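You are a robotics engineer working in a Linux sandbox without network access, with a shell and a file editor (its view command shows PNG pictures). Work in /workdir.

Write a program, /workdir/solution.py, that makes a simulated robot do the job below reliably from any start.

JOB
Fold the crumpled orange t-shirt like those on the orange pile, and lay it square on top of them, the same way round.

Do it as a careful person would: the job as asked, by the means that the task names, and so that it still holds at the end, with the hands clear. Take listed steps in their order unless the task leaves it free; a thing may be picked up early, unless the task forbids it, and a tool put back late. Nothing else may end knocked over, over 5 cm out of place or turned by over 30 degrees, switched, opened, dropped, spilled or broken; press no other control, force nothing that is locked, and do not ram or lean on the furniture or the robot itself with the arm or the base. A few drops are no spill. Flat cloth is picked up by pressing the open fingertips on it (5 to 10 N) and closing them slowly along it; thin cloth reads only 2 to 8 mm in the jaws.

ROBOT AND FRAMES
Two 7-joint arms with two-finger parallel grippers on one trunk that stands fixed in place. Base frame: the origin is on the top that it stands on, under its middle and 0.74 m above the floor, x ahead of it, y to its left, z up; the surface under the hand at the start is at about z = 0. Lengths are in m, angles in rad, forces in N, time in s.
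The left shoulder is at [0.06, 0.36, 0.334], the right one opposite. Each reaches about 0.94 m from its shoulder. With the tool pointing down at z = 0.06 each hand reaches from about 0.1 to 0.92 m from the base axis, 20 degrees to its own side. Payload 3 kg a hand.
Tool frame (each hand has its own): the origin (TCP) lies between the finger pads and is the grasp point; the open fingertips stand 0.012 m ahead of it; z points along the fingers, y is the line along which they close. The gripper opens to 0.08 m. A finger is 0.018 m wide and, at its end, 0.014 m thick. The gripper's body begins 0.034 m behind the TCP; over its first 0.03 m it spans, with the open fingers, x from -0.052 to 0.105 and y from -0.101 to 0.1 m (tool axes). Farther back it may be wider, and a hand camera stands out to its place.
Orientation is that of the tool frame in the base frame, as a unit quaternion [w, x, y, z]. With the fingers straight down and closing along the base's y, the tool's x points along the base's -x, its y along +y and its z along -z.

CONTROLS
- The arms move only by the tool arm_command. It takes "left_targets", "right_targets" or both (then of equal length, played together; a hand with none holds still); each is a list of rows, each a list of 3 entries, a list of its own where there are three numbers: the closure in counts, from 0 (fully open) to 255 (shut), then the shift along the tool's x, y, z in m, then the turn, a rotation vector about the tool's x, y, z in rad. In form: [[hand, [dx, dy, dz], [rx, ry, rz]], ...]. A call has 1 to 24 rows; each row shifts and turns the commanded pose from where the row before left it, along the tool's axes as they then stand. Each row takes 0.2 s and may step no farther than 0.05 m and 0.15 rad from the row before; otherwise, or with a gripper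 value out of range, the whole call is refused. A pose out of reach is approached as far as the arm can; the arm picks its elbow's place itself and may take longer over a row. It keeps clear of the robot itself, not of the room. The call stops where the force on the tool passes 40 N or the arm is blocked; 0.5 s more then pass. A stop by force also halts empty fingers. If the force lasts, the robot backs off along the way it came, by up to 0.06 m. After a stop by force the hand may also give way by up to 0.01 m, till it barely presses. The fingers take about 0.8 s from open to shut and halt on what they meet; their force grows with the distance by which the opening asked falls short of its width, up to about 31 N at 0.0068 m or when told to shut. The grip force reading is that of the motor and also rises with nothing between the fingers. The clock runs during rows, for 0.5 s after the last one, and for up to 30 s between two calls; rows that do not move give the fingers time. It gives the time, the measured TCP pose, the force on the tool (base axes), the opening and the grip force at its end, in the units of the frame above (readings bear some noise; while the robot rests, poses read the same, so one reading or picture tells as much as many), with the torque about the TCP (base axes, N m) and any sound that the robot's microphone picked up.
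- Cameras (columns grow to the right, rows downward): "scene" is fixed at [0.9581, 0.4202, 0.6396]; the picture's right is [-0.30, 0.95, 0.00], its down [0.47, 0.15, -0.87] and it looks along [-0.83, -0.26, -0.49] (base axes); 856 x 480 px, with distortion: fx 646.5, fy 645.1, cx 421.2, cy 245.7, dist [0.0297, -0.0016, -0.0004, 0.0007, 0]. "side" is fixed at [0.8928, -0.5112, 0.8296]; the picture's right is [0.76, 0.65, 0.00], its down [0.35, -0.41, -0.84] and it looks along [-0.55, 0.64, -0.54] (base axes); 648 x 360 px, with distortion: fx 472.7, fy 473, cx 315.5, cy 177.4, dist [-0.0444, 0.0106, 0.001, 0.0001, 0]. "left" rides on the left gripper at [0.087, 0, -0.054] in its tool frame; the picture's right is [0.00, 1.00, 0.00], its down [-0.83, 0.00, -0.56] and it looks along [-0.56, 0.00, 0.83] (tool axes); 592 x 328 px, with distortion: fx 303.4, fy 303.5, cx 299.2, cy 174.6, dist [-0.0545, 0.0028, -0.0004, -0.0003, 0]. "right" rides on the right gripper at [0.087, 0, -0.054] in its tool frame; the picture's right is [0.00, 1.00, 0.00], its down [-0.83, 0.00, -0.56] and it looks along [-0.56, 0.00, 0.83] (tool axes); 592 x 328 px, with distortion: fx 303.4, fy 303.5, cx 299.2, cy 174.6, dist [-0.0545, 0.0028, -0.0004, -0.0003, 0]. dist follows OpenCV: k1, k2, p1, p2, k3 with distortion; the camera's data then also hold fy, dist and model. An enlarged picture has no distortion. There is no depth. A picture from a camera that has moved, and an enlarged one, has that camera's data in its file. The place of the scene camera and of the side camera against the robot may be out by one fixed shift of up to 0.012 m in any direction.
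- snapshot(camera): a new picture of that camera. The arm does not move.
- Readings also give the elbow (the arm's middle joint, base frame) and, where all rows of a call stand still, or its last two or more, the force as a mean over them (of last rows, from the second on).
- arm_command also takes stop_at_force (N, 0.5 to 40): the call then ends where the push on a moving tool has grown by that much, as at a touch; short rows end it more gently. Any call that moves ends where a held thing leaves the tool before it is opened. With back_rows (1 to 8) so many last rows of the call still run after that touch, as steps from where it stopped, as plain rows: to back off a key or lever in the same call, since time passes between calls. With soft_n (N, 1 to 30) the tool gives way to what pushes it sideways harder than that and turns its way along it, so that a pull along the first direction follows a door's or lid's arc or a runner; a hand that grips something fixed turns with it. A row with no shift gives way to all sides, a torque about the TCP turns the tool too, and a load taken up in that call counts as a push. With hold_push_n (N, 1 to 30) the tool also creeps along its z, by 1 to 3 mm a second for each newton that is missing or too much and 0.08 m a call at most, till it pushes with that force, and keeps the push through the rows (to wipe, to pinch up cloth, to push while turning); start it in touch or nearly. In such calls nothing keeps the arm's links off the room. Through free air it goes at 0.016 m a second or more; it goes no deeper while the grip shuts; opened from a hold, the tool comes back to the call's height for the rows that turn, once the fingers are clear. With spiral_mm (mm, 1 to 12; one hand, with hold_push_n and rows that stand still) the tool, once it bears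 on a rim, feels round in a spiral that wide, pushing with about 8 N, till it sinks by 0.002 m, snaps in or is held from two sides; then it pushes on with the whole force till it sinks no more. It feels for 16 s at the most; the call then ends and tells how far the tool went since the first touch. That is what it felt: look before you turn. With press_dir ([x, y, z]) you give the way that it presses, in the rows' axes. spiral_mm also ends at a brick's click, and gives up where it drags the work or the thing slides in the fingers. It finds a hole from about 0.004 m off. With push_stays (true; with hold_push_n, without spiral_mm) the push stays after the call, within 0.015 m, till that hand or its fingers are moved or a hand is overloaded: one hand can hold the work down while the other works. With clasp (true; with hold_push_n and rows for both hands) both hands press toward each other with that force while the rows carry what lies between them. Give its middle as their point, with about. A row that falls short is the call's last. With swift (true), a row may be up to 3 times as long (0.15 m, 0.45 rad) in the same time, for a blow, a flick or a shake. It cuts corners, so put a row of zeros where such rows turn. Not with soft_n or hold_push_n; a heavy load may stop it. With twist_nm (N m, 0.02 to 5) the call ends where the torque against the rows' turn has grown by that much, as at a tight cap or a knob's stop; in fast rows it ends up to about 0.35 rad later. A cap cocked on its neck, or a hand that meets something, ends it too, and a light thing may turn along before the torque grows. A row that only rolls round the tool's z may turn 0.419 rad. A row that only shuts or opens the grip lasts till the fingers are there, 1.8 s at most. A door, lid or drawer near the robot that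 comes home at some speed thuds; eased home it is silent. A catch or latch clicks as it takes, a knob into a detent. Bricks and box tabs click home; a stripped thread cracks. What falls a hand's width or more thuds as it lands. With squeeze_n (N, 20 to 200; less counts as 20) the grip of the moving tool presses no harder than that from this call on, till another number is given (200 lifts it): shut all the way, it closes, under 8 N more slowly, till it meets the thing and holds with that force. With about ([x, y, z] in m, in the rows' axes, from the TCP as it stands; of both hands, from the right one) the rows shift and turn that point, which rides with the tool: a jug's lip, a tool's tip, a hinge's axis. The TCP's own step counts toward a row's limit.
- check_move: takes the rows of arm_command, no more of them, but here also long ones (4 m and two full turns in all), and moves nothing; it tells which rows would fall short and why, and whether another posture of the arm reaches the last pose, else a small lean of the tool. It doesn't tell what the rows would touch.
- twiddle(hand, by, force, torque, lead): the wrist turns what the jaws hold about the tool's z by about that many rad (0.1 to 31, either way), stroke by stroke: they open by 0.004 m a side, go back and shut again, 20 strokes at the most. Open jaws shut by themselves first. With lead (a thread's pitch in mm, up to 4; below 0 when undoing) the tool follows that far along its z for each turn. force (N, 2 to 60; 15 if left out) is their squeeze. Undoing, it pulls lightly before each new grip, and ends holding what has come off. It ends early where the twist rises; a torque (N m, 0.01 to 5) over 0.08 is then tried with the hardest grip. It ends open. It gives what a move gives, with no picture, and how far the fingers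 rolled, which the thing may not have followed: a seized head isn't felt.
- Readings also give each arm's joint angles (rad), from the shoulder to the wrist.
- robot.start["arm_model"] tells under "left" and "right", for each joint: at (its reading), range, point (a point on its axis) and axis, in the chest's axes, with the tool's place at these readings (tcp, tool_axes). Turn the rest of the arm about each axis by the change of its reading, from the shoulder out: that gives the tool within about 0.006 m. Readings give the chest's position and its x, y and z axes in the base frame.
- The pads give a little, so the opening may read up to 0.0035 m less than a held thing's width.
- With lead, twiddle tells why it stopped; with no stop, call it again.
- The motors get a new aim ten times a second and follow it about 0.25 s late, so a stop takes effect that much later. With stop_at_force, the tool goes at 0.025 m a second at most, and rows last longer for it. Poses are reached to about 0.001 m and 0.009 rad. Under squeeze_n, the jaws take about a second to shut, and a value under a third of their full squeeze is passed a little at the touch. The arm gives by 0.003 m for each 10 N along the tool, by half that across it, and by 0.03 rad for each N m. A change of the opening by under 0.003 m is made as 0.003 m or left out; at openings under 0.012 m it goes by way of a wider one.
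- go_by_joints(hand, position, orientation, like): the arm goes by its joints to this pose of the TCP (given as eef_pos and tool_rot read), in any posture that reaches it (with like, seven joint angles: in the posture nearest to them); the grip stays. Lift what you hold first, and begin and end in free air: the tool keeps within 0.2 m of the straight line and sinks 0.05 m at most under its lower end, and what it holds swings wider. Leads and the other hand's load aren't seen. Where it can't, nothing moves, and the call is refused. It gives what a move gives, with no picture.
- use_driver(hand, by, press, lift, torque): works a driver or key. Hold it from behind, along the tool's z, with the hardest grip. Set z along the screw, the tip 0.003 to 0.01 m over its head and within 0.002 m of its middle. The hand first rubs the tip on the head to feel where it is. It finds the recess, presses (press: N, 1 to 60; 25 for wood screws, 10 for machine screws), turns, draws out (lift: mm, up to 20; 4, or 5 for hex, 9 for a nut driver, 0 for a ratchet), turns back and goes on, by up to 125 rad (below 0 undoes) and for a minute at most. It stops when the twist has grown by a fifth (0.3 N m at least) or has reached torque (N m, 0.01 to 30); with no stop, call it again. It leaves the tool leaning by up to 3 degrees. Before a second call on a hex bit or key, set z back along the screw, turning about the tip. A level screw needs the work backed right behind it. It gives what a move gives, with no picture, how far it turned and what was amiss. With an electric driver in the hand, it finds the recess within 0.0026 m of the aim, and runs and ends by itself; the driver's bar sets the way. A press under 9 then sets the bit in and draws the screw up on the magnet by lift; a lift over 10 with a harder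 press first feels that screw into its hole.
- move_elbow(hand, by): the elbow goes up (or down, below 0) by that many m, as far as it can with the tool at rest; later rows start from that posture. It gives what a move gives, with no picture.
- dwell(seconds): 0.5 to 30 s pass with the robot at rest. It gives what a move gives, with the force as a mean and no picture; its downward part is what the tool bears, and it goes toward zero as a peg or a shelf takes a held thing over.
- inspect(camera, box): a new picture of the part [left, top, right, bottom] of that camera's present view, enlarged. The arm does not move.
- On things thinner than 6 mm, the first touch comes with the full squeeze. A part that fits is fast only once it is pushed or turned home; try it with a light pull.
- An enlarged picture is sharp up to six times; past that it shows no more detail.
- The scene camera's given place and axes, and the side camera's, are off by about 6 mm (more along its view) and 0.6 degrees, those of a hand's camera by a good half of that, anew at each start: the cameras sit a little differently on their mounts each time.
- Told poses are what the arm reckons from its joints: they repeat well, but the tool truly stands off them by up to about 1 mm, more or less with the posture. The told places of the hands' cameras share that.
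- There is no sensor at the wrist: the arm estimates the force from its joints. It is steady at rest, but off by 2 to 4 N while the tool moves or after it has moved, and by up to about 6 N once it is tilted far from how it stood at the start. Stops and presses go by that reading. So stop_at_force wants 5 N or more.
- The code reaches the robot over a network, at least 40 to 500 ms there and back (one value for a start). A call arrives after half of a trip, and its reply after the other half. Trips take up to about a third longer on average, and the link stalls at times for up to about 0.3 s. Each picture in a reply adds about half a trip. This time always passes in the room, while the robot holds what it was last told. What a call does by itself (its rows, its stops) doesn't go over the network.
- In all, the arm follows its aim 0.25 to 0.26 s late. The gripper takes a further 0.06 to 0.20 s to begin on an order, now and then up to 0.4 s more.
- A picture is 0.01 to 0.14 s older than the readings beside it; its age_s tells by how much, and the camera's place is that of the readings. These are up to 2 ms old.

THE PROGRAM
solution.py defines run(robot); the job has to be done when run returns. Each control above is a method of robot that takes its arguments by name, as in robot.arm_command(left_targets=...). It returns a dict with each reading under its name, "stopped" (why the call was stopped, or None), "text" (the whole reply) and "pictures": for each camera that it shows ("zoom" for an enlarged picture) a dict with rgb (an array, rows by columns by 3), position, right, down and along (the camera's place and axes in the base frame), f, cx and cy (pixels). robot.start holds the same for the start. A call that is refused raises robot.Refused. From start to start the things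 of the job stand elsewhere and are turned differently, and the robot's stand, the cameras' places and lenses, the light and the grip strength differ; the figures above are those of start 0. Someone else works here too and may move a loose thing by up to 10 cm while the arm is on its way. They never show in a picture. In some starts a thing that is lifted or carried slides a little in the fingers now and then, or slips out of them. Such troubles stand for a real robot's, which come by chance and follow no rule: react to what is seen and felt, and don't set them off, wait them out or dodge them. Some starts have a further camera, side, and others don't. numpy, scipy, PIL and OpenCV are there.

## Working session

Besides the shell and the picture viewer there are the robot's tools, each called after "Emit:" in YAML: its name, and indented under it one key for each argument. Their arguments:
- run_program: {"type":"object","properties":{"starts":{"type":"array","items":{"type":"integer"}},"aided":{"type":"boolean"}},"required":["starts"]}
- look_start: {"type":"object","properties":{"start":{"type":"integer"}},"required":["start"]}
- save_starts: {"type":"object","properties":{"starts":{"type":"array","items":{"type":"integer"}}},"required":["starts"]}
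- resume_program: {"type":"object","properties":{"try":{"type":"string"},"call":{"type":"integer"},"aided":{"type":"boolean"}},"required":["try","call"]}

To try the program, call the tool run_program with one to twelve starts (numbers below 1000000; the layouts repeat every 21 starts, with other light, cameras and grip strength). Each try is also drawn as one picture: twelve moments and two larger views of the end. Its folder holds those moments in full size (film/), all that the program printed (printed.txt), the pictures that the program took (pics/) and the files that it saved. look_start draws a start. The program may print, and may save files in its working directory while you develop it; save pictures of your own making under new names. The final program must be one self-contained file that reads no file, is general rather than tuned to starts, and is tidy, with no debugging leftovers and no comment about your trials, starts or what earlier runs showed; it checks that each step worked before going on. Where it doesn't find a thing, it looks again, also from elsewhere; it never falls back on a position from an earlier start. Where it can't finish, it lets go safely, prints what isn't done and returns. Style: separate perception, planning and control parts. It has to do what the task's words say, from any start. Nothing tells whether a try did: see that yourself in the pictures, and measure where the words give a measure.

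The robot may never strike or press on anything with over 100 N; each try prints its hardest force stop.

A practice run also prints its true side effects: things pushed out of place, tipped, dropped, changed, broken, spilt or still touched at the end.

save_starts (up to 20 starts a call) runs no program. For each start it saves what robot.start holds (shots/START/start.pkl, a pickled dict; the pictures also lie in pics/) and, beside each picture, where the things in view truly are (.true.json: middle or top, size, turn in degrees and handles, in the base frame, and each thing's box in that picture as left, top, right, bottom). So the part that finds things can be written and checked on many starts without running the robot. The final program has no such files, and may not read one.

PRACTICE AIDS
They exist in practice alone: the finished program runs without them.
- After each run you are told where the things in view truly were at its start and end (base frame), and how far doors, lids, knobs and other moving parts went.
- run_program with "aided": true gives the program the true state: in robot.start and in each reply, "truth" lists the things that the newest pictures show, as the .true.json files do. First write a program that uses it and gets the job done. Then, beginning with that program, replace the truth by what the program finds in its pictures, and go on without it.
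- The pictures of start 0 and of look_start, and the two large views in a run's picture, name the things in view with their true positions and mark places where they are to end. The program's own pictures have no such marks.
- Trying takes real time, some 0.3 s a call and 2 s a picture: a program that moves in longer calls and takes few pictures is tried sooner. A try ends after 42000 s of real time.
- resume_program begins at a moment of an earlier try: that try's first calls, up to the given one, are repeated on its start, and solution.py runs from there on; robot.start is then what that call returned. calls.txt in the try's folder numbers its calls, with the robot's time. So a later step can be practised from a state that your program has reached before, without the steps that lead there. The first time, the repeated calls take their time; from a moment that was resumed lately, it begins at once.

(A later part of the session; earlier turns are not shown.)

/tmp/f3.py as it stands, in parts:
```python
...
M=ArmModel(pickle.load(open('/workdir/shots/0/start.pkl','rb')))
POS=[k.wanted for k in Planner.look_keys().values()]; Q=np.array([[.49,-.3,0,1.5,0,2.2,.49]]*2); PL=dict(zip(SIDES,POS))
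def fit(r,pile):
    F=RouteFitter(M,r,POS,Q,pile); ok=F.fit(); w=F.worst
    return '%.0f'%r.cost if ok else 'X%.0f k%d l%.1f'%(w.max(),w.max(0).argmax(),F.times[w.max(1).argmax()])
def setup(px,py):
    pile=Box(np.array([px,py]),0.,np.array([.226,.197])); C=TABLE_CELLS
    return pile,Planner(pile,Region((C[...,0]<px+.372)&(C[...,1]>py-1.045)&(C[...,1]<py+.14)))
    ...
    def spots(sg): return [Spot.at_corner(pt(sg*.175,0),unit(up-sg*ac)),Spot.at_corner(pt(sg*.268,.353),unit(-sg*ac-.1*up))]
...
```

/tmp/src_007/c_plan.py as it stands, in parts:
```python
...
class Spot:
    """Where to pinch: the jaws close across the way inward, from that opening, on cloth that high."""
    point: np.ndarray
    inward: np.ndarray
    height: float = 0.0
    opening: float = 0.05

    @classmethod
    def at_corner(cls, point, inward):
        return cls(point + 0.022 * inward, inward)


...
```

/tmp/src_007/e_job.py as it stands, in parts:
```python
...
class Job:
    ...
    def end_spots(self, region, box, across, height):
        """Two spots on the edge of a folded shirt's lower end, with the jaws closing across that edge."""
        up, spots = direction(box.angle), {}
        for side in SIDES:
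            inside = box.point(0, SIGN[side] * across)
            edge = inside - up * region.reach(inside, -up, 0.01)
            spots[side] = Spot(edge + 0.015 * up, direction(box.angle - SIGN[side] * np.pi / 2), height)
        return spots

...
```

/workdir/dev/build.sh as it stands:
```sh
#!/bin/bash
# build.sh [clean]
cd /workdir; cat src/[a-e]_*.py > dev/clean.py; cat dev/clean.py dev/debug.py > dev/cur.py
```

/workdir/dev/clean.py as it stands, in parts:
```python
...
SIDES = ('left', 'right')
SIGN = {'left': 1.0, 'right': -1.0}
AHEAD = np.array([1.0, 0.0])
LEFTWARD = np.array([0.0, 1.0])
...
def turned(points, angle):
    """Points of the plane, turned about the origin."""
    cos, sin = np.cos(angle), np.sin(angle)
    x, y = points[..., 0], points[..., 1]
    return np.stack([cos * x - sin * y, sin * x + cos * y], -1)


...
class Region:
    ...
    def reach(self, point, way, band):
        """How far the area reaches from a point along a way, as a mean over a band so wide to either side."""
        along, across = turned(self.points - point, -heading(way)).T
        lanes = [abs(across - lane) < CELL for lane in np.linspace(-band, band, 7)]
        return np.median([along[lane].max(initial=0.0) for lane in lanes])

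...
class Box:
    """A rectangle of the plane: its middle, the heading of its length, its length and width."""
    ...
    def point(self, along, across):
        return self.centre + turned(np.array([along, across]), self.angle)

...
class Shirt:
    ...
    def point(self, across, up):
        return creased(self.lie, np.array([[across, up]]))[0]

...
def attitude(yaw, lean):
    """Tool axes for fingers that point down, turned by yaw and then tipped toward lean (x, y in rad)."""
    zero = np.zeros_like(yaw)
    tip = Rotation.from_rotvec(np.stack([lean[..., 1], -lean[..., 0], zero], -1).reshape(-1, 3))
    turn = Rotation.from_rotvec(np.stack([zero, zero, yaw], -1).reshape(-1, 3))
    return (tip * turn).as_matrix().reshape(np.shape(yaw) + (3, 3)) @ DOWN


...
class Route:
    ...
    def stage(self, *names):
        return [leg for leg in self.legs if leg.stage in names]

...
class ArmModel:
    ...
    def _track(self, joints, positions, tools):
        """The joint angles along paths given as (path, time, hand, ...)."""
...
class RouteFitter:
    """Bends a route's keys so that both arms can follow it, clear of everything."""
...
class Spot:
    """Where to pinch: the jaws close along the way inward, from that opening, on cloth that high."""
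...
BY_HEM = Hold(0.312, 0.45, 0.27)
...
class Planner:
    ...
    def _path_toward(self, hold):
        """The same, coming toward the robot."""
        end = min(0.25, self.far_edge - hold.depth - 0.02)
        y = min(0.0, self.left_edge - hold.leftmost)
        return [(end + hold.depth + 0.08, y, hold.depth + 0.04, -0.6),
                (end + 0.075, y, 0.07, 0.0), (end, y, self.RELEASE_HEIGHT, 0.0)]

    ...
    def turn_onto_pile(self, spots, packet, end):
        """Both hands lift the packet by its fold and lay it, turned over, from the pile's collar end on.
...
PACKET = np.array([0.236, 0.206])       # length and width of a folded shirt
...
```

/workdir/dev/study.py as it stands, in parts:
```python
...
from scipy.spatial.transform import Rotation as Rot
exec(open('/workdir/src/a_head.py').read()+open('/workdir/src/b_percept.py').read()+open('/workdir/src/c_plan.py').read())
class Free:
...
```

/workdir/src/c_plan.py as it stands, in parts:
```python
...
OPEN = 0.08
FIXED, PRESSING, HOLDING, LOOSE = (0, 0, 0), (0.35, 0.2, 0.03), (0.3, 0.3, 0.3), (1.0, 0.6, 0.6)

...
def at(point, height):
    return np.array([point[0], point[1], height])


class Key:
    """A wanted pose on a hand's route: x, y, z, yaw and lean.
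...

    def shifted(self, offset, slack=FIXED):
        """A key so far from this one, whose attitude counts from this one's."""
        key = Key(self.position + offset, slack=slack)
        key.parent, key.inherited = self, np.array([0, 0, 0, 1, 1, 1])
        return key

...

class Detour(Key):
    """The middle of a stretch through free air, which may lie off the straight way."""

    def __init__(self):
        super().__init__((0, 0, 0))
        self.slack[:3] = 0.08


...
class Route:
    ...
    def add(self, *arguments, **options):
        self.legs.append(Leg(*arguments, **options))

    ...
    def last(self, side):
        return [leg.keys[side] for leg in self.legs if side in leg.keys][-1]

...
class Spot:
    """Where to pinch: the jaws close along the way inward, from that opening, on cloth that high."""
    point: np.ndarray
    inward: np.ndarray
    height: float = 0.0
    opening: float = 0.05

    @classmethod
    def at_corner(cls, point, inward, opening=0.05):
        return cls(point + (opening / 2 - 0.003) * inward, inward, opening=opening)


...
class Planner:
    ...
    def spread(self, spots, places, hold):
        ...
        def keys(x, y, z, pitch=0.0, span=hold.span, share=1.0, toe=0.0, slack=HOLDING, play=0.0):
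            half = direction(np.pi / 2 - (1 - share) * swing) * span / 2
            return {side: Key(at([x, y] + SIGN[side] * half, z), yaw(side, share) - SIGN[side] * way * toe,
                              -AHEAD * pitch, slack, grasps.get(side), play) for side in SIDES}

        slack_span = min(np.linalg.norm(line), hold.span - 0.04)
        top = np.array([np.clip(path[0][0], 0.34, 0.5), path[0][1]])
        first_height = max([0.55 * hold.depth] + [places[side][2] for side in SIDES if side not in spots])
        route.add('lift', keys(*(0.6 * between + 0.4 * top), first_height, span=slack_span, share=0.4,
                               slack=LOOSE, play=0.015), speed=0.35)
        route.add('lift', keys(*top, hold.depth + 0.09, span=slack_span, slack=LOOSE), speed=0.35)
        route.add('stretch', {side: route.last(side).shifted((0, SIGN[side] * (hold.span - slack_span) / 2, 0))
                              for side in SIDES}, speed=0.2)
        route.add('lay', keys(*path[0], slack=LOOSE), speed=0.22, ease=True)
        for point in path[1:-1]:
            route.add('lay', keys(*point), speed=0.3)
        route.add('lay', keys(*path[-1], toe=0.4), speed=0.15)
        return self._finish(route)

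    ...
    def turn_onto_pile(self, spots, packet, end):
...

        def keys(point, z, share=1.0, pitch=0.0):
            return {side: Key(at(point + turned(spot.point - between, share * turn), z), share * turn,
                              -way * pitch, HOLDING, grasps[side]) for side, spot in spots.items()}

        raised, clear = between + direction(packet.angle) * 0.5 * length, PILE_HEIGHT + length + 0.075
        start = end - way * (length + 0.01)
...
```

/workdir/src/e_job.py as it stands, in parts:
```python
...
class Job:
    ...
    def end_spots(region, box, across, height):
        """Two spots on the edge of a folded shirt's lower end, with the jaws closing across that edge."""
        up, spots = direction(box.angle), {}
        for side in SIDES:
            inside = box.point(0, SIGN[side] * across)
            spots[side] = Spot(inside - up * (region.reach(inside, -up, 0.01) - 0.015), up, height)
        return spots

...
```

```bash
cd /workdir; cat > /tmp/f4.py <<'E'
exec(open('/tmp/f3.py').read().split("def one")[0])
np.set_printoptions(linewidth=200,suppress=True,precision=2)
def show(r,pile):
    F=RouteFitter(M,r,POS,Q,pile); ok=F.fit(); print(bool(ok),'cost %.1f'%r.cost, M.low[0],M.high[0])
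    now=dict(PL); P=[]
    for leg in r.legs: now.update(leg.poses); P.append([now[k] for k in SIDES])
    P=np.array([POS]+P); leg=np.ceil(F.times-1e-9).astype(int); sh=(leg-F.times)[:,None,None]; Pp=(P[leg]*(1-sh)+P[leg-1]*sh)[None]
    J=M._track(Q,Pp[...,:3],attitude(Pp[...,3],Pp[...,4:]))[0]
    for i,t in enumerate(F.times):
        if abs(t-round(t))<1e-6 or F.worst[i].max()>2: print('%.1f'%t,r.legs[leg[i]-1].stage[:4],Pp[0,i,0],J[i,0].round(1),Pp[0,i,1],J[i,1].round(1),F.worst[i].round(0).astype(int))
if __name__=='__main__':
  for px,py in((.37,.48),(.32,.53)):
    pile,P=setup(px,py); hem,mid,_,_=P._path_toward(BY_HEM)[-1]; hem-=.01; pt=lambda u,v:np.array([hem+v,mid+u])
    pk=Box(pt(0,.355),0.,PACKET); S={k:Spot(pt(SIGN[k]*.068,.252),AHEAD,.008) for k in SIDES}
    show(P.turn_onto_pile(S,pk,pile.point(.078,0)),pile)
E
python3 /tmp/f4.py
```

```text
False cost 265.9 [-2.72 -1.59 -2.72  0.62 -2.72  0.38 -3.36] [2.74 1.61 2.74 2.92 2.74 3.   1.81]
1.0 reac [ 0.43  0.12  0.38 -1.13 -0.41  0.  ] [ 0.7 -0.1 -0.1  2.1  0.2  1.6 -0.7] [ 0.41 -0.15  0.4   0.99  0.76  0.01] [ 0.5 -0.8  0.1  2.8 -0.6  0.5  0. ] [0 0 0 0 0 0 0 0]
2.0 reac [ 0.49  0.07  0.13 -2.46 -0.25 -0.3 ] [ 0.6  0.3 -0.1  2.2  0.6  0.8 -2.4] [ 0.49 -0.07  0.13  0.54  0.07  0.04] [ 0.4  0.2  0.1  2.4 -0.1  0.4  0.1] [0 0 0 0 0 0 0 0]
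3.0 reac [ 0.49  0.07  0.06 -2.42 -0.33 -0.28] [ 0.6  0.5 -0.1  2.2  0.7  0.8 -2.5] [ 0.49 -0.07  0.06  0.65 -0.02 -0.02] [ 0.4  0.4  0.1  2.3 -0.1  0.5  0.1] [0 0 1 0 0 0 0 0]
4.0 reac [ 0.49  0.07  0.03 -2.42 -0.33 -0.28] [ 0.6  0.6 -0.1  2.1  0.7  0.7 -2.5] [ 0.49 -0.07  0.03  0.65 -0.02 -0.02] [ 0.5  0.5  0.1  2.3 -0.2  0.4  0.1] [0 0 1 0 0 0 0 0]
5.0 lift [ 0.59  0.07  0.15 -2.39 -0.08 -0.18] [ 0.7  0.4 -0.2  2.   0.4  0.8 -2.2] [ 0.59 -0.07  0.15  0.71 -0.21  0.27] [ 0.   0.5  0.4  1.9  0.2  0.8 -0.4] [0 0 0 0 0 0 0 0]
6.0 lift [ 0.59  0.07  0.32 -2.15  0.25 -1.  ] [ 0.4  0.1 -0.   2.2  1.5  0.8 -2.9] [ 0.59 -0.07  0.32  0.92 -0.62 -0.55] [ 0.4  0.9  0.3  0.7 -0.3  2.3 -0.3] [0 1 3 0 0 0 0 0]
7.0 lay [ 0.33  0.55  0.32 -2.57 -0.13 -0.64] [-0.1 -0.4 -0.6  2.4  0.2  1.5 -3.3] [ 0.33  0.41  0.32  0.82 -0.83  0.41] [0.8 1.2 0.7 0.5 0.3 1.5 0.3] [3 2 0 0 0 0 0 0]
8.0 lay [ 0.24  0.55  0.3  -2.46 -0.63 -0.63] [-0.2 -0.3 -0.6  2.5 -0.1  1.8 -3.1] [ 0.24  0.41  0.3   0.49 -0.11 -0.04] [ 1.2  0.9  0.2  0.7 -0.1  1.5  0.9] [0 4 1 0 0 0 0 0]
8.3 lay [ 0.29  0.55  0.24 -2.48 -0.67 -0.58] [-0.1 -0.  -0.6  2.4 -0.   1.7 -3.2] [ 0.29  0.41  0.24  0.4  -0.13  0.03] [ 1.2  1.2  0.2  0.5 -0.1  1.5  0.9] [6 0 0 0 0 0 0 0]
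8.7 lay [ 0.34  0.55  0.18 -2.49 -0.71 -0.53] [-0.1  0.2 -0.5  2.3  0.1  1.6 -3.2] [ 0.34  0.41  0.18  0.3  -0.15  0.09] [ 1.1  1.3  0.2  0.5 -0.1  1.4  0.9] [5 0 0 0 0 0 0 0]
9.0 lay [ 0.39  0.55  0.11 -2.51 -0.76 -0.48] [-0.1  0.5 -0.5  2.1  0.2  1.5 -3.2] [ 0.39  0.41  0.11  0.2  -0.18  0.16] [ 1.   1.3  0.2  0.5 -0.   1.2  0.9] [3 3 0 0 0 0 0 0]
10.0 lay [ 0.45  0.55  0.08 -2.36 -0.1  -0.38] [-0.1  0.3 -0.4  2.4  0.6  0.8 -3.3] [0.45 0.41 0.08 0.67 0.08 0.23] [ 1.   1.4  0.2  0.5 -0.2  1.   0.5] [2 2 0 0 0 0 0 1]
11.0 leav [ 0.45  0.55  0.08 -2.36 -0.1  -0.38] [-0.1  0.3 -0.4  2.4  0.6  0.8 -3.4] [0.45 0.41 0.08 0.67 0.08 0.23] [ 1.   1.4  0.2  0.6 -0.2  1.   0.5] [1 2 0 0 0 0 0 1]
12.0 leav [ 0.45  0.55  0.12 -2.36 -0.1  -0.38] [-0.1  0.2 -0.5  2.4  0.5  0.9 -3.3] [0.45 0.41 0.12 0.67 0.08 0.23] [ 1.   1.3  0.2  0.5 -0.1  1.   0.5] [4 1 0 0 0 0 0 0]
13.0 leav [ 0.45  0.55  0.21 -2.5  -0.12 -0.5 ] [-0.1  0.1 -0.5  2.3  0.4  1.2 -3.3] [ 0.45  0.41  0.21  0.46 -0.15  0.37] [1.  1.3 0.3 0.5 0.  1.2 0.6] [5 1 0 0 0 0 0 0]
13.2 retu [ 0.44  0.5   0.26 -2.2  -0.14 -0.43] [-0.  -0.2 -0.5  2.4  0.3  1.2 -2.8] [ 0.44  0.34  0.26  0.4  -0.18  0.32] [0.8 0.8 0.3 1.1 0.1 1.  0.6] [0 5 0 0 0 0 0 0]
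14.0 retu [ 0.4   0.37  0.42 -1.29 -0.22 -0.23] [-0.  -0.5 -0.1  2.3  0.2  1.6 -1.4] [ 0.42  0.12  0.43  0.23 -0.29  0.18] [0.5 0.2 0.3 1.6 0.3 1.4 0.6] [0 0 0 0 0 0 0 0]
15.0 retu [ 0.36  0.2   0.64  0.   -0.35  0.  ] [-0.2 -0.3  0.4  1.5  0.3  2.3  0.3] [ 0.36 -0.2   0.64  0.   -0.35  0.  ] [ 0.3 -0.3  0.1  1.5  0.2  2.2  0.4] [0 0 0 0 0 0 0 0]
False cost 2998.7 [-2.72 -1.59 -2.72  0.62 -2.72  0.38 -3.36] [2.74 1.61 2.74 2.92 2.74 3.   1.81]
1.0 reac [ 0.43  0.11  0.38  0.38 -0.38 -0.6 ] [ 0.5 -0.3 -0.1  2.3  0.7  1.4  0.5] [ 0.34 -0.17  0.37  1.45 -0.45 -0.06] [ 0.7 -0.4 -0.2  2.3  0.1  1.6 -0.9] [0 0 0 0 0 0 0 0]
2.0 reac [ 0.46  0.07  0.13  0.71 -0.34 -1.28] [ 0.4  0.5 -0.2  2.3  1.5  1.4 -0.2] [ 0.46 -0.07  0.13  3.4  -0.44  0.02] [ 0.9  0.4 -0.3  2.1  0.4  1.1 -3.1] [0 0 1 0 0 0 0 0]
3.0 reac [ 0.46  0.07  0.06  0.63 -0.27 -0.62] [ 0.7  0.4 -0.2  2.3  1.3  0.8  0. ] [ 0.46 -0.07  0.06  3.41 -0.37  0.04] [ 0.9  0.5 -0.3  2.2  0.5  0.9 -3.2] [0 0 7 0 0 0 0 0]
4.0 reac [ 0.46  0.07  0.03  0.63 -0.27 -0.62] [ 0.7  0.5 -0.2  2.3  1.3  0.8 -0. ] [ 0.46 -0.07  0.03  3.41 -0.37  0.04] [ 0.8  0.6 -0.3  2.1  0.5  0.8 -3.2] [0 0 7 0 0 2 0 0]
5.0 lift [ 0.56  0.07  0.15  0.66  0.02 -0.99] [ 0.6  0.4 -0.2  2.2  1.6  1.  -0.2] [ 0.56 -0.07  0.15  3.33 -0.09  0.45] [ 0.7  0.4 -0.2  2.1  0.8  0.7 -3.5] [6 0 0 0 0 0 0 0]
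6.0 lift [ 0.56  0.07  0.32  0.67  0.06 -1.55] [ 0.4  0.2 -0.2  2.3  1.8  1.4 -0.3] [ 0.56 -0.07  0.32  3.45  0.1   0.07] [ 0.9  0.1 -0.4  2.1  0.   0.9 -3. ] [0 0 0 0 0 0 0 0]
6.8 lay [ 0.37  0.51  0.32  0.66  0.02 -1.23] [-0.1 -0.  -0.8  2.3  0.7  1.9 -0.4] [ 0.37  0.37  0.32  3.43 -0.05 -0.02] [ 1.2  1.1 -0.1  0.3  0.1  1.7 -2.3] [10  4  1  0  0  0  0  0]
7.0 lay [ 0.33  0.6   0.32  0.66  0.01 -1.17] [-0.2  0.1 -0.9  2.2  0.6  2.  -0.5] [ 0.33  0.46  0.32  3.43 -0.08 -0.03] [ 1.2  1.1 -0.1  0.3  0.2  1.7 -2.2] [10 22  2  0  0  0  0  0]
7.5 lay [ 0.26  0.6   0.31  0.66 -0.02 -1.04] [-0.2 -0.1 -0.9  2.3  0.3  1.9 -0.5] [ 0.26  0.46  0.31  3.44 -0.26 -0.05] [ 1.3  1.1 -0.   0.3  0.3  1.7 -2.1] [10 17  3  0  0  0  0  0]
8.0 lay [ 0.19  0.6   0.3   0.66 -0.05 -0.92] [-0.3 -0.4 -0.9  2.4  0.1  1.8 -0.4] [ 0.19  0.46  0.3   3.45 -0.43 -0.06] [ 1.3  1.1  0.1  0.3  0.3  1.8 -2.1] [10 15  5  0  0  0  0  1]
8.3 lay [ 0.24  0.6   0.24  0.67  0.02 -0.99] [-0.1 -0.  -1.1  2.4  0.3  1.7 -0.6] [ 0.24  0.46  0.24  3.41 -0.37 -0.04] [ 1.3  1.2  0.1  0.3  0.2  1.7 -2.1] [ 9 15  4  0  0  0  0  0]
8.7 lay [ 0.29  0.6   0.18  0.69  0.08 -1.06] [-0.1  0.4 -1.   2.3  0.7  1.7 -0.9] [ 0.29  0.46  0.18  3.38 -0.3  -0.03] [ 1.2  1.3  0.1  0.3  0.2  1.6 -2.1] [ 9 16  3  0  0  0  0  0]
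9.0 lay [ 0.34  0.6   0.11  0.71  0.15 -1.13] [-0.2  0.6 -0.8  2.2  0.9  1.8 -1. ] [ 0.34  0.46  0.11  3.34 -0.24 -0.02] [ 1.2  1.3  0.1  0.5  0.1  1.4 -2.2] [ 5 17  3  0  0  0  0  1]
10.0 lay [ 0.4   0.6   0.08  0.63 -0.1  -0.37] [ 0.4  0.5 -1.1  2.4  0.8  1.  -0.7] [ 0.4   0.46  0.08  3.38 -0.55  0.75] [ 0.9  1.4  0.5  0.6  0.5  0.8 -2.8] [0 7 1 0 0 1 0 1]
11.0 leav [ 0.4   0.6   0.08  0.63 -0.1  -0.37] [ 0.4  0.6 -1.   2.4  0.9  1.  -0.7] [ 0.4   0.46  0.08  3.38 -0.55  0.75] [ 0.9  1.4  0.5  0.6  0.5  0.9 -2.8] [0 6 1 0 0 1 0 1]
12.0 leav [ 0.4   0.6   0.12  0.63 -0.1  -0.37] [ 0.5  0.4 -1.2  2.4  0.7  1.  -0.6] [ 0.4   0.46  0.12  3.38 -0.55  0.75] [ 0.9  1.4  0.5  0.6  0.5  0.9 -2.7] [0 4 1 0 0 0 0 0]
13.0 leav [ 0.4   0.6   0.21  0.61 -0.11 -0.44] [ 0.8  0.2 -1.5  2.4  0.5  1.2 -0.4] [ 0.4   0.46  0.21  3.22 -0.3   0.71] [ 0.9  1.2  0.4  0.8  0.4  0.8 -2.4] [0 0 1 0 0 0 0 0]
13.2 retu [ 0.4   0.55  0.26  0.54 -0.14 -0.38] [ 1.4  0.4 -2.1  2.4  0.6  1.3 -0.5] [ 0.39  0.38  0.26  2.82 -0.31  0.61] [ 0.8  0.7  0.4  1.4  0.5  0.7 -2.1] [0 3 0 0 0 0 0 0]
14.0 retu [ 0.39  0.4   0.42  0.32 -0.25 -0.22] [ 1.8  0.9 -2.3  2.3  0.6  1.9 -0.5] [ 0.38  0.14  0.43  1.64 -0.34  0.32] [ 0.7  0.1  0.1  1.8  0.5  1.3 -0.9] [0 0 0 0 0 0 0 0]
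15.0 retu [ 0.36  0.2   0.64  0.   -0.35  0.  ] [ 1.9  0.8 -2.3  1.5  0.5  2.5 -0.3] [ 0.36 -0.2   0.64  0.   -0.35  0.  ] [ 0.5 -0.3 -0.1  1.5  0.1  2.2  0.5] [0 0 0 0 0 0 0 0]
```

```bash
cd /workdir; python3 - <<'E'
p='src/c_plan.py'; s=open(p).read()
s=s.replace('the jaws close along the way inward, from that opening','the jaws close across the way inward, from that opening')
s=s.replace('''        def keys(point, z, share=1.0, pitch=0.0):
            return {side: Key(at(point + turned(spot.point - between, share * turn), z), share * turn,
                              -way * pitch, HOLDING, grasps[side]) for side, spot in spots.items()}
''','''        def keys(point, z, share=1.0, pitch=0.0):
            return {side: grasps[side].moved_to(at(point + turned(spot.point - between, share * turn), z),
                                                share * turn, -way * pitch, CARRYING)
                    for side, spot in spots.items()}
''')
a=s.index('    def shifted(self'); b=s.index('class Detour')
s=s[:a]+'''    def moved_to(self, position, yaw=0.0, lean=(0.0, 0.0), slack=FIXED):
        """A key at another place, whose whole attitude counts from this one's."""
        key = Key(position, yaw, lean, slack, self)
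        key.inherited = np.array([0, 0, 0, 1, 1, 1])
        return key

    def above(self, height, slack=FIXED):
        return self.moved_to(self.position + [0, 0, height], slack=slack)


'''+s[b:]
s=s.replace("""        route.add('stretch', {side: route.last(side).shifted((0, SIGN[side] * (hold.span - slack_span) / 2, 0))
                              for side in SIDES}, speed=0.2)
""","""        taut = keys(*top, hold.depth + 0.09)
        route.add('stretch', {side: route.last(side).moved_to(taut[side].position) for side in SIDES}, speed=0.2)
""")
s=s.replace("FIXED, PRESSING, HOLDING, LOOSE = (0, 0, 0), (0.35, 0.2, 0.03), (0.3, 0.3, 0.3), (1.0, 0.6, 0.6)",
"FIXED, PRESSING, LOOSE = (0, 0, 0), (0.35, 0.2, 0.03), (1.0, 0.6, 0.6)\nHOLDING, CARRYING = (0.3, 0.3, 0.3), (0.2, 0.3, 0.5)")
open(p,'w').write(s)
p='src/e_job.py'; s=open(p).read()
s=s.replace("""            spots[side] = Spot(inside - up * (region.reach(inside, -up, 0.01) - 0.015), up, height)
""","""            edge = inside - up * region.reach(inside, -up, 0.01)
            spots[side] = Spot(edge + 0.015 * up, turned(up, -SIGN[side] * np.pi / 2), height)
""")
open(p,'w').write(s)
E
dev/build.sh; cat > /tmp/f5.py <<'E'
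exec(open('/tmp/f4.py').read().split("if __name__")[0])
def route(px,py,dx=0,dy=0,ar=.075):
    pile,P=setup(px,py); hem,mid,_,_=P._path_toward(BY_HEM)[-1]; hem-=.01; pt=lambda u,v:np.array([hem+v,mid+u])
    pk=Box(pt(0,.355),0.,PACKET); S={k:Spot(pt(SIGN[k]*ar,.252),-SIGN[k]*LEFTWARD,.008) for k in SIDES}
    return P.turn_onto_pile(S,pk,pile.point(.078+dx,dy)),pile
def one(px,py): print(px,py,[fit(*route(px,py,*a)) for a in((0,0,.068),(0,0,.08),(0,-.015,.085),(.015,-.015,.085),(-.01,-.02,.09))],flush=True)
if __name__=='__main__':
  import multiprocessing as mp
  with mp.Pool(2) as p: p.starmap(one,[(.32,.33),(.32,.38),(.37,.38),(.37,.43),(.37,.48),(.32,.53),(.27,.53),(.37,.58),(.32,.48)],1)
  show(*route(.37,.38)); show(*route(.32,.53))
E
python3 /tmp/f5.py
```

```text
0.32 0.33 ['4', '7', '6', '2', 'X3 k0 l4.0']
0.32 0.38 ['6', '5', '7', '7', '6']
0.37 0.38 ['6', '1', '1', '2', '0']
0.37 0.48 ['X16 k1 l12.0', 'X33 k1 l13.0', 'X3 k1 l13.0', 'X23 k1 l13.0', 'X3 k1 l13.0']
0.37 0.43 ['X7 k1 l11.0', 'X3 k1 l11.0', 'X3 k1 l13.0', '27', 'X3 k1 l13.0']
0.32 0.53 ['X19 k1 l13.0', 'X22 k1 l13.0', 'X29 k1 l11.0', 'X11 k1 l13.0', 'X20 k1 l10.0']
0.27 0.53 ['X19 k1 l13.0', 'X6 k1 l14.0', 'X14 k1 l13.0', 'X10 k1 l7.0', 'X5 k2 l8.0']
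0.37 0.58 ['X34 k1 l7.0', 'X23 k1 l7.0', 'X6 k1 l7.0', 'X59 k1 l13.0', 'X44 k1 l13.0']
0.32 0.48 ['X3 k1 l11.0', 'X7 k1 l13.0', 'X3 k1 l13.0', 'X5 k0 l4.0', 'X3 k1 l13.0']
True cost 1.9 [-2.72 -1.59 -2.72  0.62 -2.72  0.38 -3.36] [2.74 1.61 2.74 2.92 2.74 3.   1.81]
1.0 reac [ 0.43  0.13  0.38 -0.76 -0.17  0.04] [ 0.6 -0.3 -0.1  2.2  0.   1.4 -0.2] [ 0.43 -0.15  0.38  0.79 -0.19  0.01] [ 0.6 -0.3 -0.1  2.2  0.1  1.4 -0.3] [0 0 0 0 0 0 0 0]
2.0 reac [ 0.49  0.06  0.13 -1.53  0.02  0.06] [ 0.7  0.3 -0.1  2.3 -0.1  0.6 -0.8] [ 0.49 -0.09  0.13  1.58 -0.03  0.01] [ 0.7  0.2 -0.1  2.4  0.1  0.6 -1.1] [0 0 0 0 0 0 0 0]
3.0 reac [ 0.49  0.06  0.06 -1.54  0.    0.05] [ 0.7  0.4 -0.   2.3 -0.   0.5 -0.9] [ 0.49 -0.09  0.06  1.58 -0.02 -0.01] [ 0.7  0.4 -0.1  2.3  0.1  0.4 -1.1] [0 0 0 0 0 0 0 0]
4.0 reac [ 0.49  0.06  0.03 -1.54  0.    0.05] [ 0.7  0.5 -0.   2.3 -0.   0.4 -0.9] [ 0.49 -0.09  0.03  1.58 -0.02 -0.01] [ 0.7  0.5 -0.1  2.3  0.1  0.4 -1.1] [1 0 0 0 0 0 0 0]
5.0 lift [ 0.59  0.06  0.15 -1.55 -0.01  0.03] [ 0.5  0.4 -0.   2.  -0.   0.8 -1. ] [ 0.59 -0.09  0.15  1.58 -0.02 -0.  ] [ 0.6  0.4 -0.2  2.   0.1  0.7 -1.2] [0 0 0 0 0 0 0 0]
6.0 lift [ 0.59  0.06  0.32 -1.55 -0.01  0.04] [ 0.6  0.2 -0.   1.8 -0.   1.1 -1. ] [ 0.59 -0.09  0.32  1.58 -0.02 -0.01] [ 0.6  0.2 -0.2  1.9  0.   1.1 -1.1] [0 0 0 0 0 0 0 0]
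7.0 lay [ 0.33  0.46  0.32 -1.55 -0.1   0.03] [ 0.1 -0.9 -0.4  2.8 -0.4  1.3 -1.6] [ 0.33  0.3   0.32  1.58 -0.12 -0.01] [ 1.1  0.6  0.1  1.2  0.1  1.4 -0.4] [0 0 0 0 0 0 0 0]
8.0 lay [ 0.24  0.46  0.3  -1.54 -0.39  0.05] [ 0.1 -1.  -0.3  2.9 -0.4  1.6 -1.6] [ 0.24  0.3   0.3   1.58 -0.44  0.  ] [ 1.   0.6  0.2  1.4  0.3  1.4 -0.4] [0 0 0 0 0 0 0 0]
9.0 lay [ 0.39  0.46  0.11 -1.53 -0.43  0.07] [ 0.3  0.1 -0.5  2.6 -0.2  0.9 -1.6] [ 0.39  0.3   0.11  1.58 -0.5   0.02] [ 0.9  1.1  0.2  0.9  0.3  1.4 -0.7] [0 0 0 0 0 0 0 0]
10.0 lay [ 0.45  0.46  0.08 -1.52 -0.26  0.12] [ 0.3  0.2 -0.5  2.6 -0.1  0.6 -1.6] [ 0.45  0.3   0.08  1.58 -0.37  0.08] [ 0.9  1.2  0.1  0.8  0.2  1.3 -0.7] [0 0 0 0 0 0 0 0]
11.0 leav [ 0.45  0.46  0.08 -1.52 -0.26  0.12] [ 0.3  0.2 -0.5  2.6 -0.1  0.6 -1.6] [ 0.45  0.3   0.08  1.58 -0.37  0.08] [ 0.9  1.2  0.1  0.8  0.2  1.3 -0.7] [0 0 0 0 0 0 0 0]
12.0 leav [ 0.45  0.46  0.12 -1.52 -0.26  0.12] [ 0.3  0.1 -0.5  2.6 -0.2  0.7 -1.6] [ 0.45  0.3   0.12  1.58 -0.37  0.08] [ 0.9  1.2  0.1  0.8  0.2  1.4 -0.7] [0 0 0 0 0 0 0 0]
13.0 leav [ 0.45  0.46  0.21 -1.52 -0.27  0.12] [ 0.4 -0.1 -0.6  2.5 -0.3  1.  -1.5] [ 0.45  0.3   0.21  1.58 -0.37  0.08] [ 0.9  1.1  0.1  0.7  0.2  1.5 -0.6] [0 0 0 0 0 0 0 0]
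14.0 retu [ 0.41  0.33  0.42 -0.76 -0.31  0.06] [ 0.4 -0.5 -0.2  2.3 -0.1  1.7 -0.5] [ 0.41  0.06  0.42  0.79 -0.37  0.02] [ 0.8  0.1 -0.   1.7  0.3  1.6 -0. ] [0 0 0 0 0 0 0 0]
15.0 retu [ 0.36  0.2   0.64  0.   -0.35  0.  ] [ 0.4 -0.3  0.   1.5  0.2  2.2  0.5] [ 0.36 -0.2   0.64  0.   -0.35  0.  ] [ 0.6 -0.3 -0.2  1.5  0.1  2.2  0.5] [0 0 0 0 0 0 0 0]
False cost 446.1 [-2.72 -1.59 -2.72  0.62 -2.72  0.38 -3.36] [2.74 1.61 2.74 2.92 2.74 3.   1.81]
1.0 reac [ 0.41  0.14  0.39 -0.91 -0.02 -0.18] [ 0.7 -0.5 -0.1  2.4  0.1  1.1 -0.4] [ 0.44 -0.14  0.39 -0.25 -0.66  0.13] [ 0.4 -0.  -0.1  1.9  0.3  1.8  0.6] [0 0 0 0 0 0 0 0]
2.0 reac [ 0.46  0.07  0.13 -1.61  0.01 -0.21] [ 0.9  0.2 -0.2  2.5  0.6  0.4 -1.5] [ 0.46 -0.07  0.13 -1.05 -0.25  0.28] [0.5 0.2 0.  2.3 0.6 0.7 1.1] [0 0 0 0 0 0 0 0]
3.0 reac [ 0.46  0.07  0.06 -1.62 -0.07 -0.07] [ 0.9  0.4 -0.2  2.4  0.5  0.4 -1.4] [ 0.46 -0.07  0.06 -0.9  -0.07  0.09] [ 0.7  0.4 -0.   2.4  0.3  0.4  1.2] [0 0 0 0 0 0 0 0]
4.0 reac [ 0.46  0.07  0.03 -1.62 -0.07 -0.07] [ 0.9  0.5 -0.2  2.3  0.5  0.4 -1.4] [ 0.46 -0.07  0.03 -0.9  -0.07  0.09] [ 0.6  0.5 -0.   2.4  0.4  0.3  1.2] [1 0 0 0 0 0 0 0]
5.0 lift [ 0.56  0.07  0.15 -1.66 -0.13 -0.29] [ 0.6  0.4 -0.2  2.1  0.6  0.8 -1.6] [ 0.56 -0.07  0.15 -1.06  0.27 -0.13] [ 1.1  0.4 -0.6  2.2 -0.2  0.5  1.8] [0 0 0 0 0 0 0 0]
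6.0 lift [ 0.56  0.07  0.32 -1.66 -0.25 -0.3 ] [ 0.6  0.2 -0.3  1.9  0.4  1.2 -1.4] [ 0.56 -0.07  0.32 -1.14 -0.04 -0.16] [ 1.1  0.2 -0.5  1.9 -0.   1.2  1.7] [0 0 1 0 0 0 0 0]
7.0 lay [ 0.33  0.6   0.32 -1.64  0.03 -0.16] [ 0.1 -0.7 -0.8  2.6 -0.4  1.2 -2.1] [ 0.33  0.46  0.32 -0.64  0.02  0.17] [ 1.3  1.  -0.2  0.7  0.2  1.3  1.8] [1 9 0 0 0 0 0 0]
7.5 lay [ 0.26  0.6   0.31 -1.62 -0.24 -0.06] [-0.1 -0.7 -0.7  2.6 -0.5  1.4 -2. ] [ 0.26  0.46  0.31 -0.66 -0.53  0.25] [1.2 1.  0.1 0.7 0.5 1.4 1.8] [0 7 0 0 0 0 0 0]
8.0 lay [ 0.19  0.6   0.3  -1.6  -0.51  0.03] [-0.2 -0.8 -0.6  2.7 -0.7  1.6 -2. ] [ 0.19  0.46  0.3  -0.69 -1.08  0.33] [1.1 1.2 0.4 0.6 0.8 1.5 1.8] [2 3 0 0 0 0 0 0]
8.3 lay [ 0.24  0.6   0.24 -1.59 -0.31  0.  ] [-0.1 -0.7 -0.7  2.8 -0.6  1.2 -1.9] [ 0.24  0.46  0.24 -0.66 -0.75  0.26] [1.1 1.2 0.2 0.6 0.6 1.4 1.8] [1 5 0 0 0 0 0 0]
8.7 lay [ 0.29  0.6   0.18 -1.57 -0.11 -0.03] [ 0.  -0.5 -0.9  2.8 -0.6  0.8 -1.9] [ 0.29  0.46  0.18 -0.64 -0.41  0.2 ] [1.2 1.2 0.1 0.6 0.4 1.3 1.8] [1 6 0 0 0 0 0 0]
9.0 lay [ 0.34  0.6   0.11 -1.55  0.08 -0.06] [ 0.4 -0.2 -1.3  2.8 -0.3  0.3 -2.1] [ 0.34  0.46  0.11 -0.62 -0.08  0.13] [ 1.2  1.2 -0.   0.6  0.1  1.2  1.8] [ 2 10  1  0  0  0  0  0]
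10.0 lay [ 0.4   0.6   0.08 -1.61 -0.4   0.19] [ 0.5  0.4 -0.9  2.5  0.1  0.7 -2.2] [ 0.4   0.46  0.08 -0.85 -0.02  0.54] [1.1 1.4 0.1 0.7 0.3 0.6 1.8] [0 5 2 0 0 0 0 0]
11.0 leav [ 0.4   0.6   0.08 -1.61 -0.4   0.19] [ 0.5  0.5 -0.9  2.5  0.1  0.7 -2.1] [ 0.4   0.46  0.08 -0.85 -0.02  0.54] [1.1 1.4 0.1 0.6 0.3 0.7 1.8] [0 0 1 0 0 0 0 0]
12.0 leav [ 0.4   0.6   0.12 -1.61 -0.4   0.19] [ 0.6  0.4 -1.1  2.5 -0.   0.7 -2.1] [ 0.4   0.46  0.12 -0.85 -0.02  0.54] [1.1 1.3 0.1 0.7 0.3 0.7 1.8] [0 0 0 0 0 0 0 0]
13.0 leav [ 0.4   0.6   0.21 -1.64 -0.46  0.25] [ 1.1  0.1 -1.6  2.4 -0.4  1.1 -1.8] [ 0.4   0.46  0.21 -0.84  0.01  0.63] [1.1 1.  0.1 1.  0.3 0.6 1.7] [0 0 0 0 0 0 0 0]
14.0 retu [ 0.37  0.4   0.4  -0.84 -0.34  0.21] [ 2.   1.  -2.3  2.4  0.3  1.7 -1.4] [ 0.37  0.15  0.43 -0.89 -0.12  0.15] [ 1.   0.1 -0.   1.8  0.2  1.3  1.8] [0 0 0 0 2 0 0 0]
14.2 retu [ 0.37  0.35  0.46 -0.63 -0.34  0.15] [ 2.   1.  -2.3  2.2  0.3  1.9 -1.2] [ 0.37  0.06  0.48 -0.67 -0.18  0.11] [ 0.9 -0.1 -0.1  1.8  0.2  1.5  1.5] [0 0 0 0 5 0 0 0]
14.5 retu [ 0.37  0.3   0.52 -0.42 -0.35  0.1 ] [ 1.9  1.  -2.3  2.   0.4  2.1 -1. ] [ 0.37 -0.03  0.53 -0.45 -0.23  0.07] [ 0.9 -0.2 -0.1  1.8  0.2  1.7  1.2] [0 0 0 0 6 0 0 0]
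14.8 retu [ 0.36  0.25  0.58 -0.21 -0.35  0.05] [ 1.8  1.  -2.4  1.7  0.5  2.4 -0.8] [ 0.37 -0.11  0.59 -0.22 -0.29  0.04] [ 0.9 -0.3 -0.2  1.7  0.1  1.9  0.9] [0 0 0 0 4 0 0 0]
15.0 retu [ 0.36  0.2   0.64  0.   -0.35  0.  ] [ 1.7  0.9 -2.4  1.4  0.6  2.6 -0.5] [ 0.36 -0.2   0.64  0.   -0.35  0.  ] [ 0.9 -0.3 -0.4  1.6  0.1  2.2  0.6] [0 0 0 0 0 0 0 0]
```

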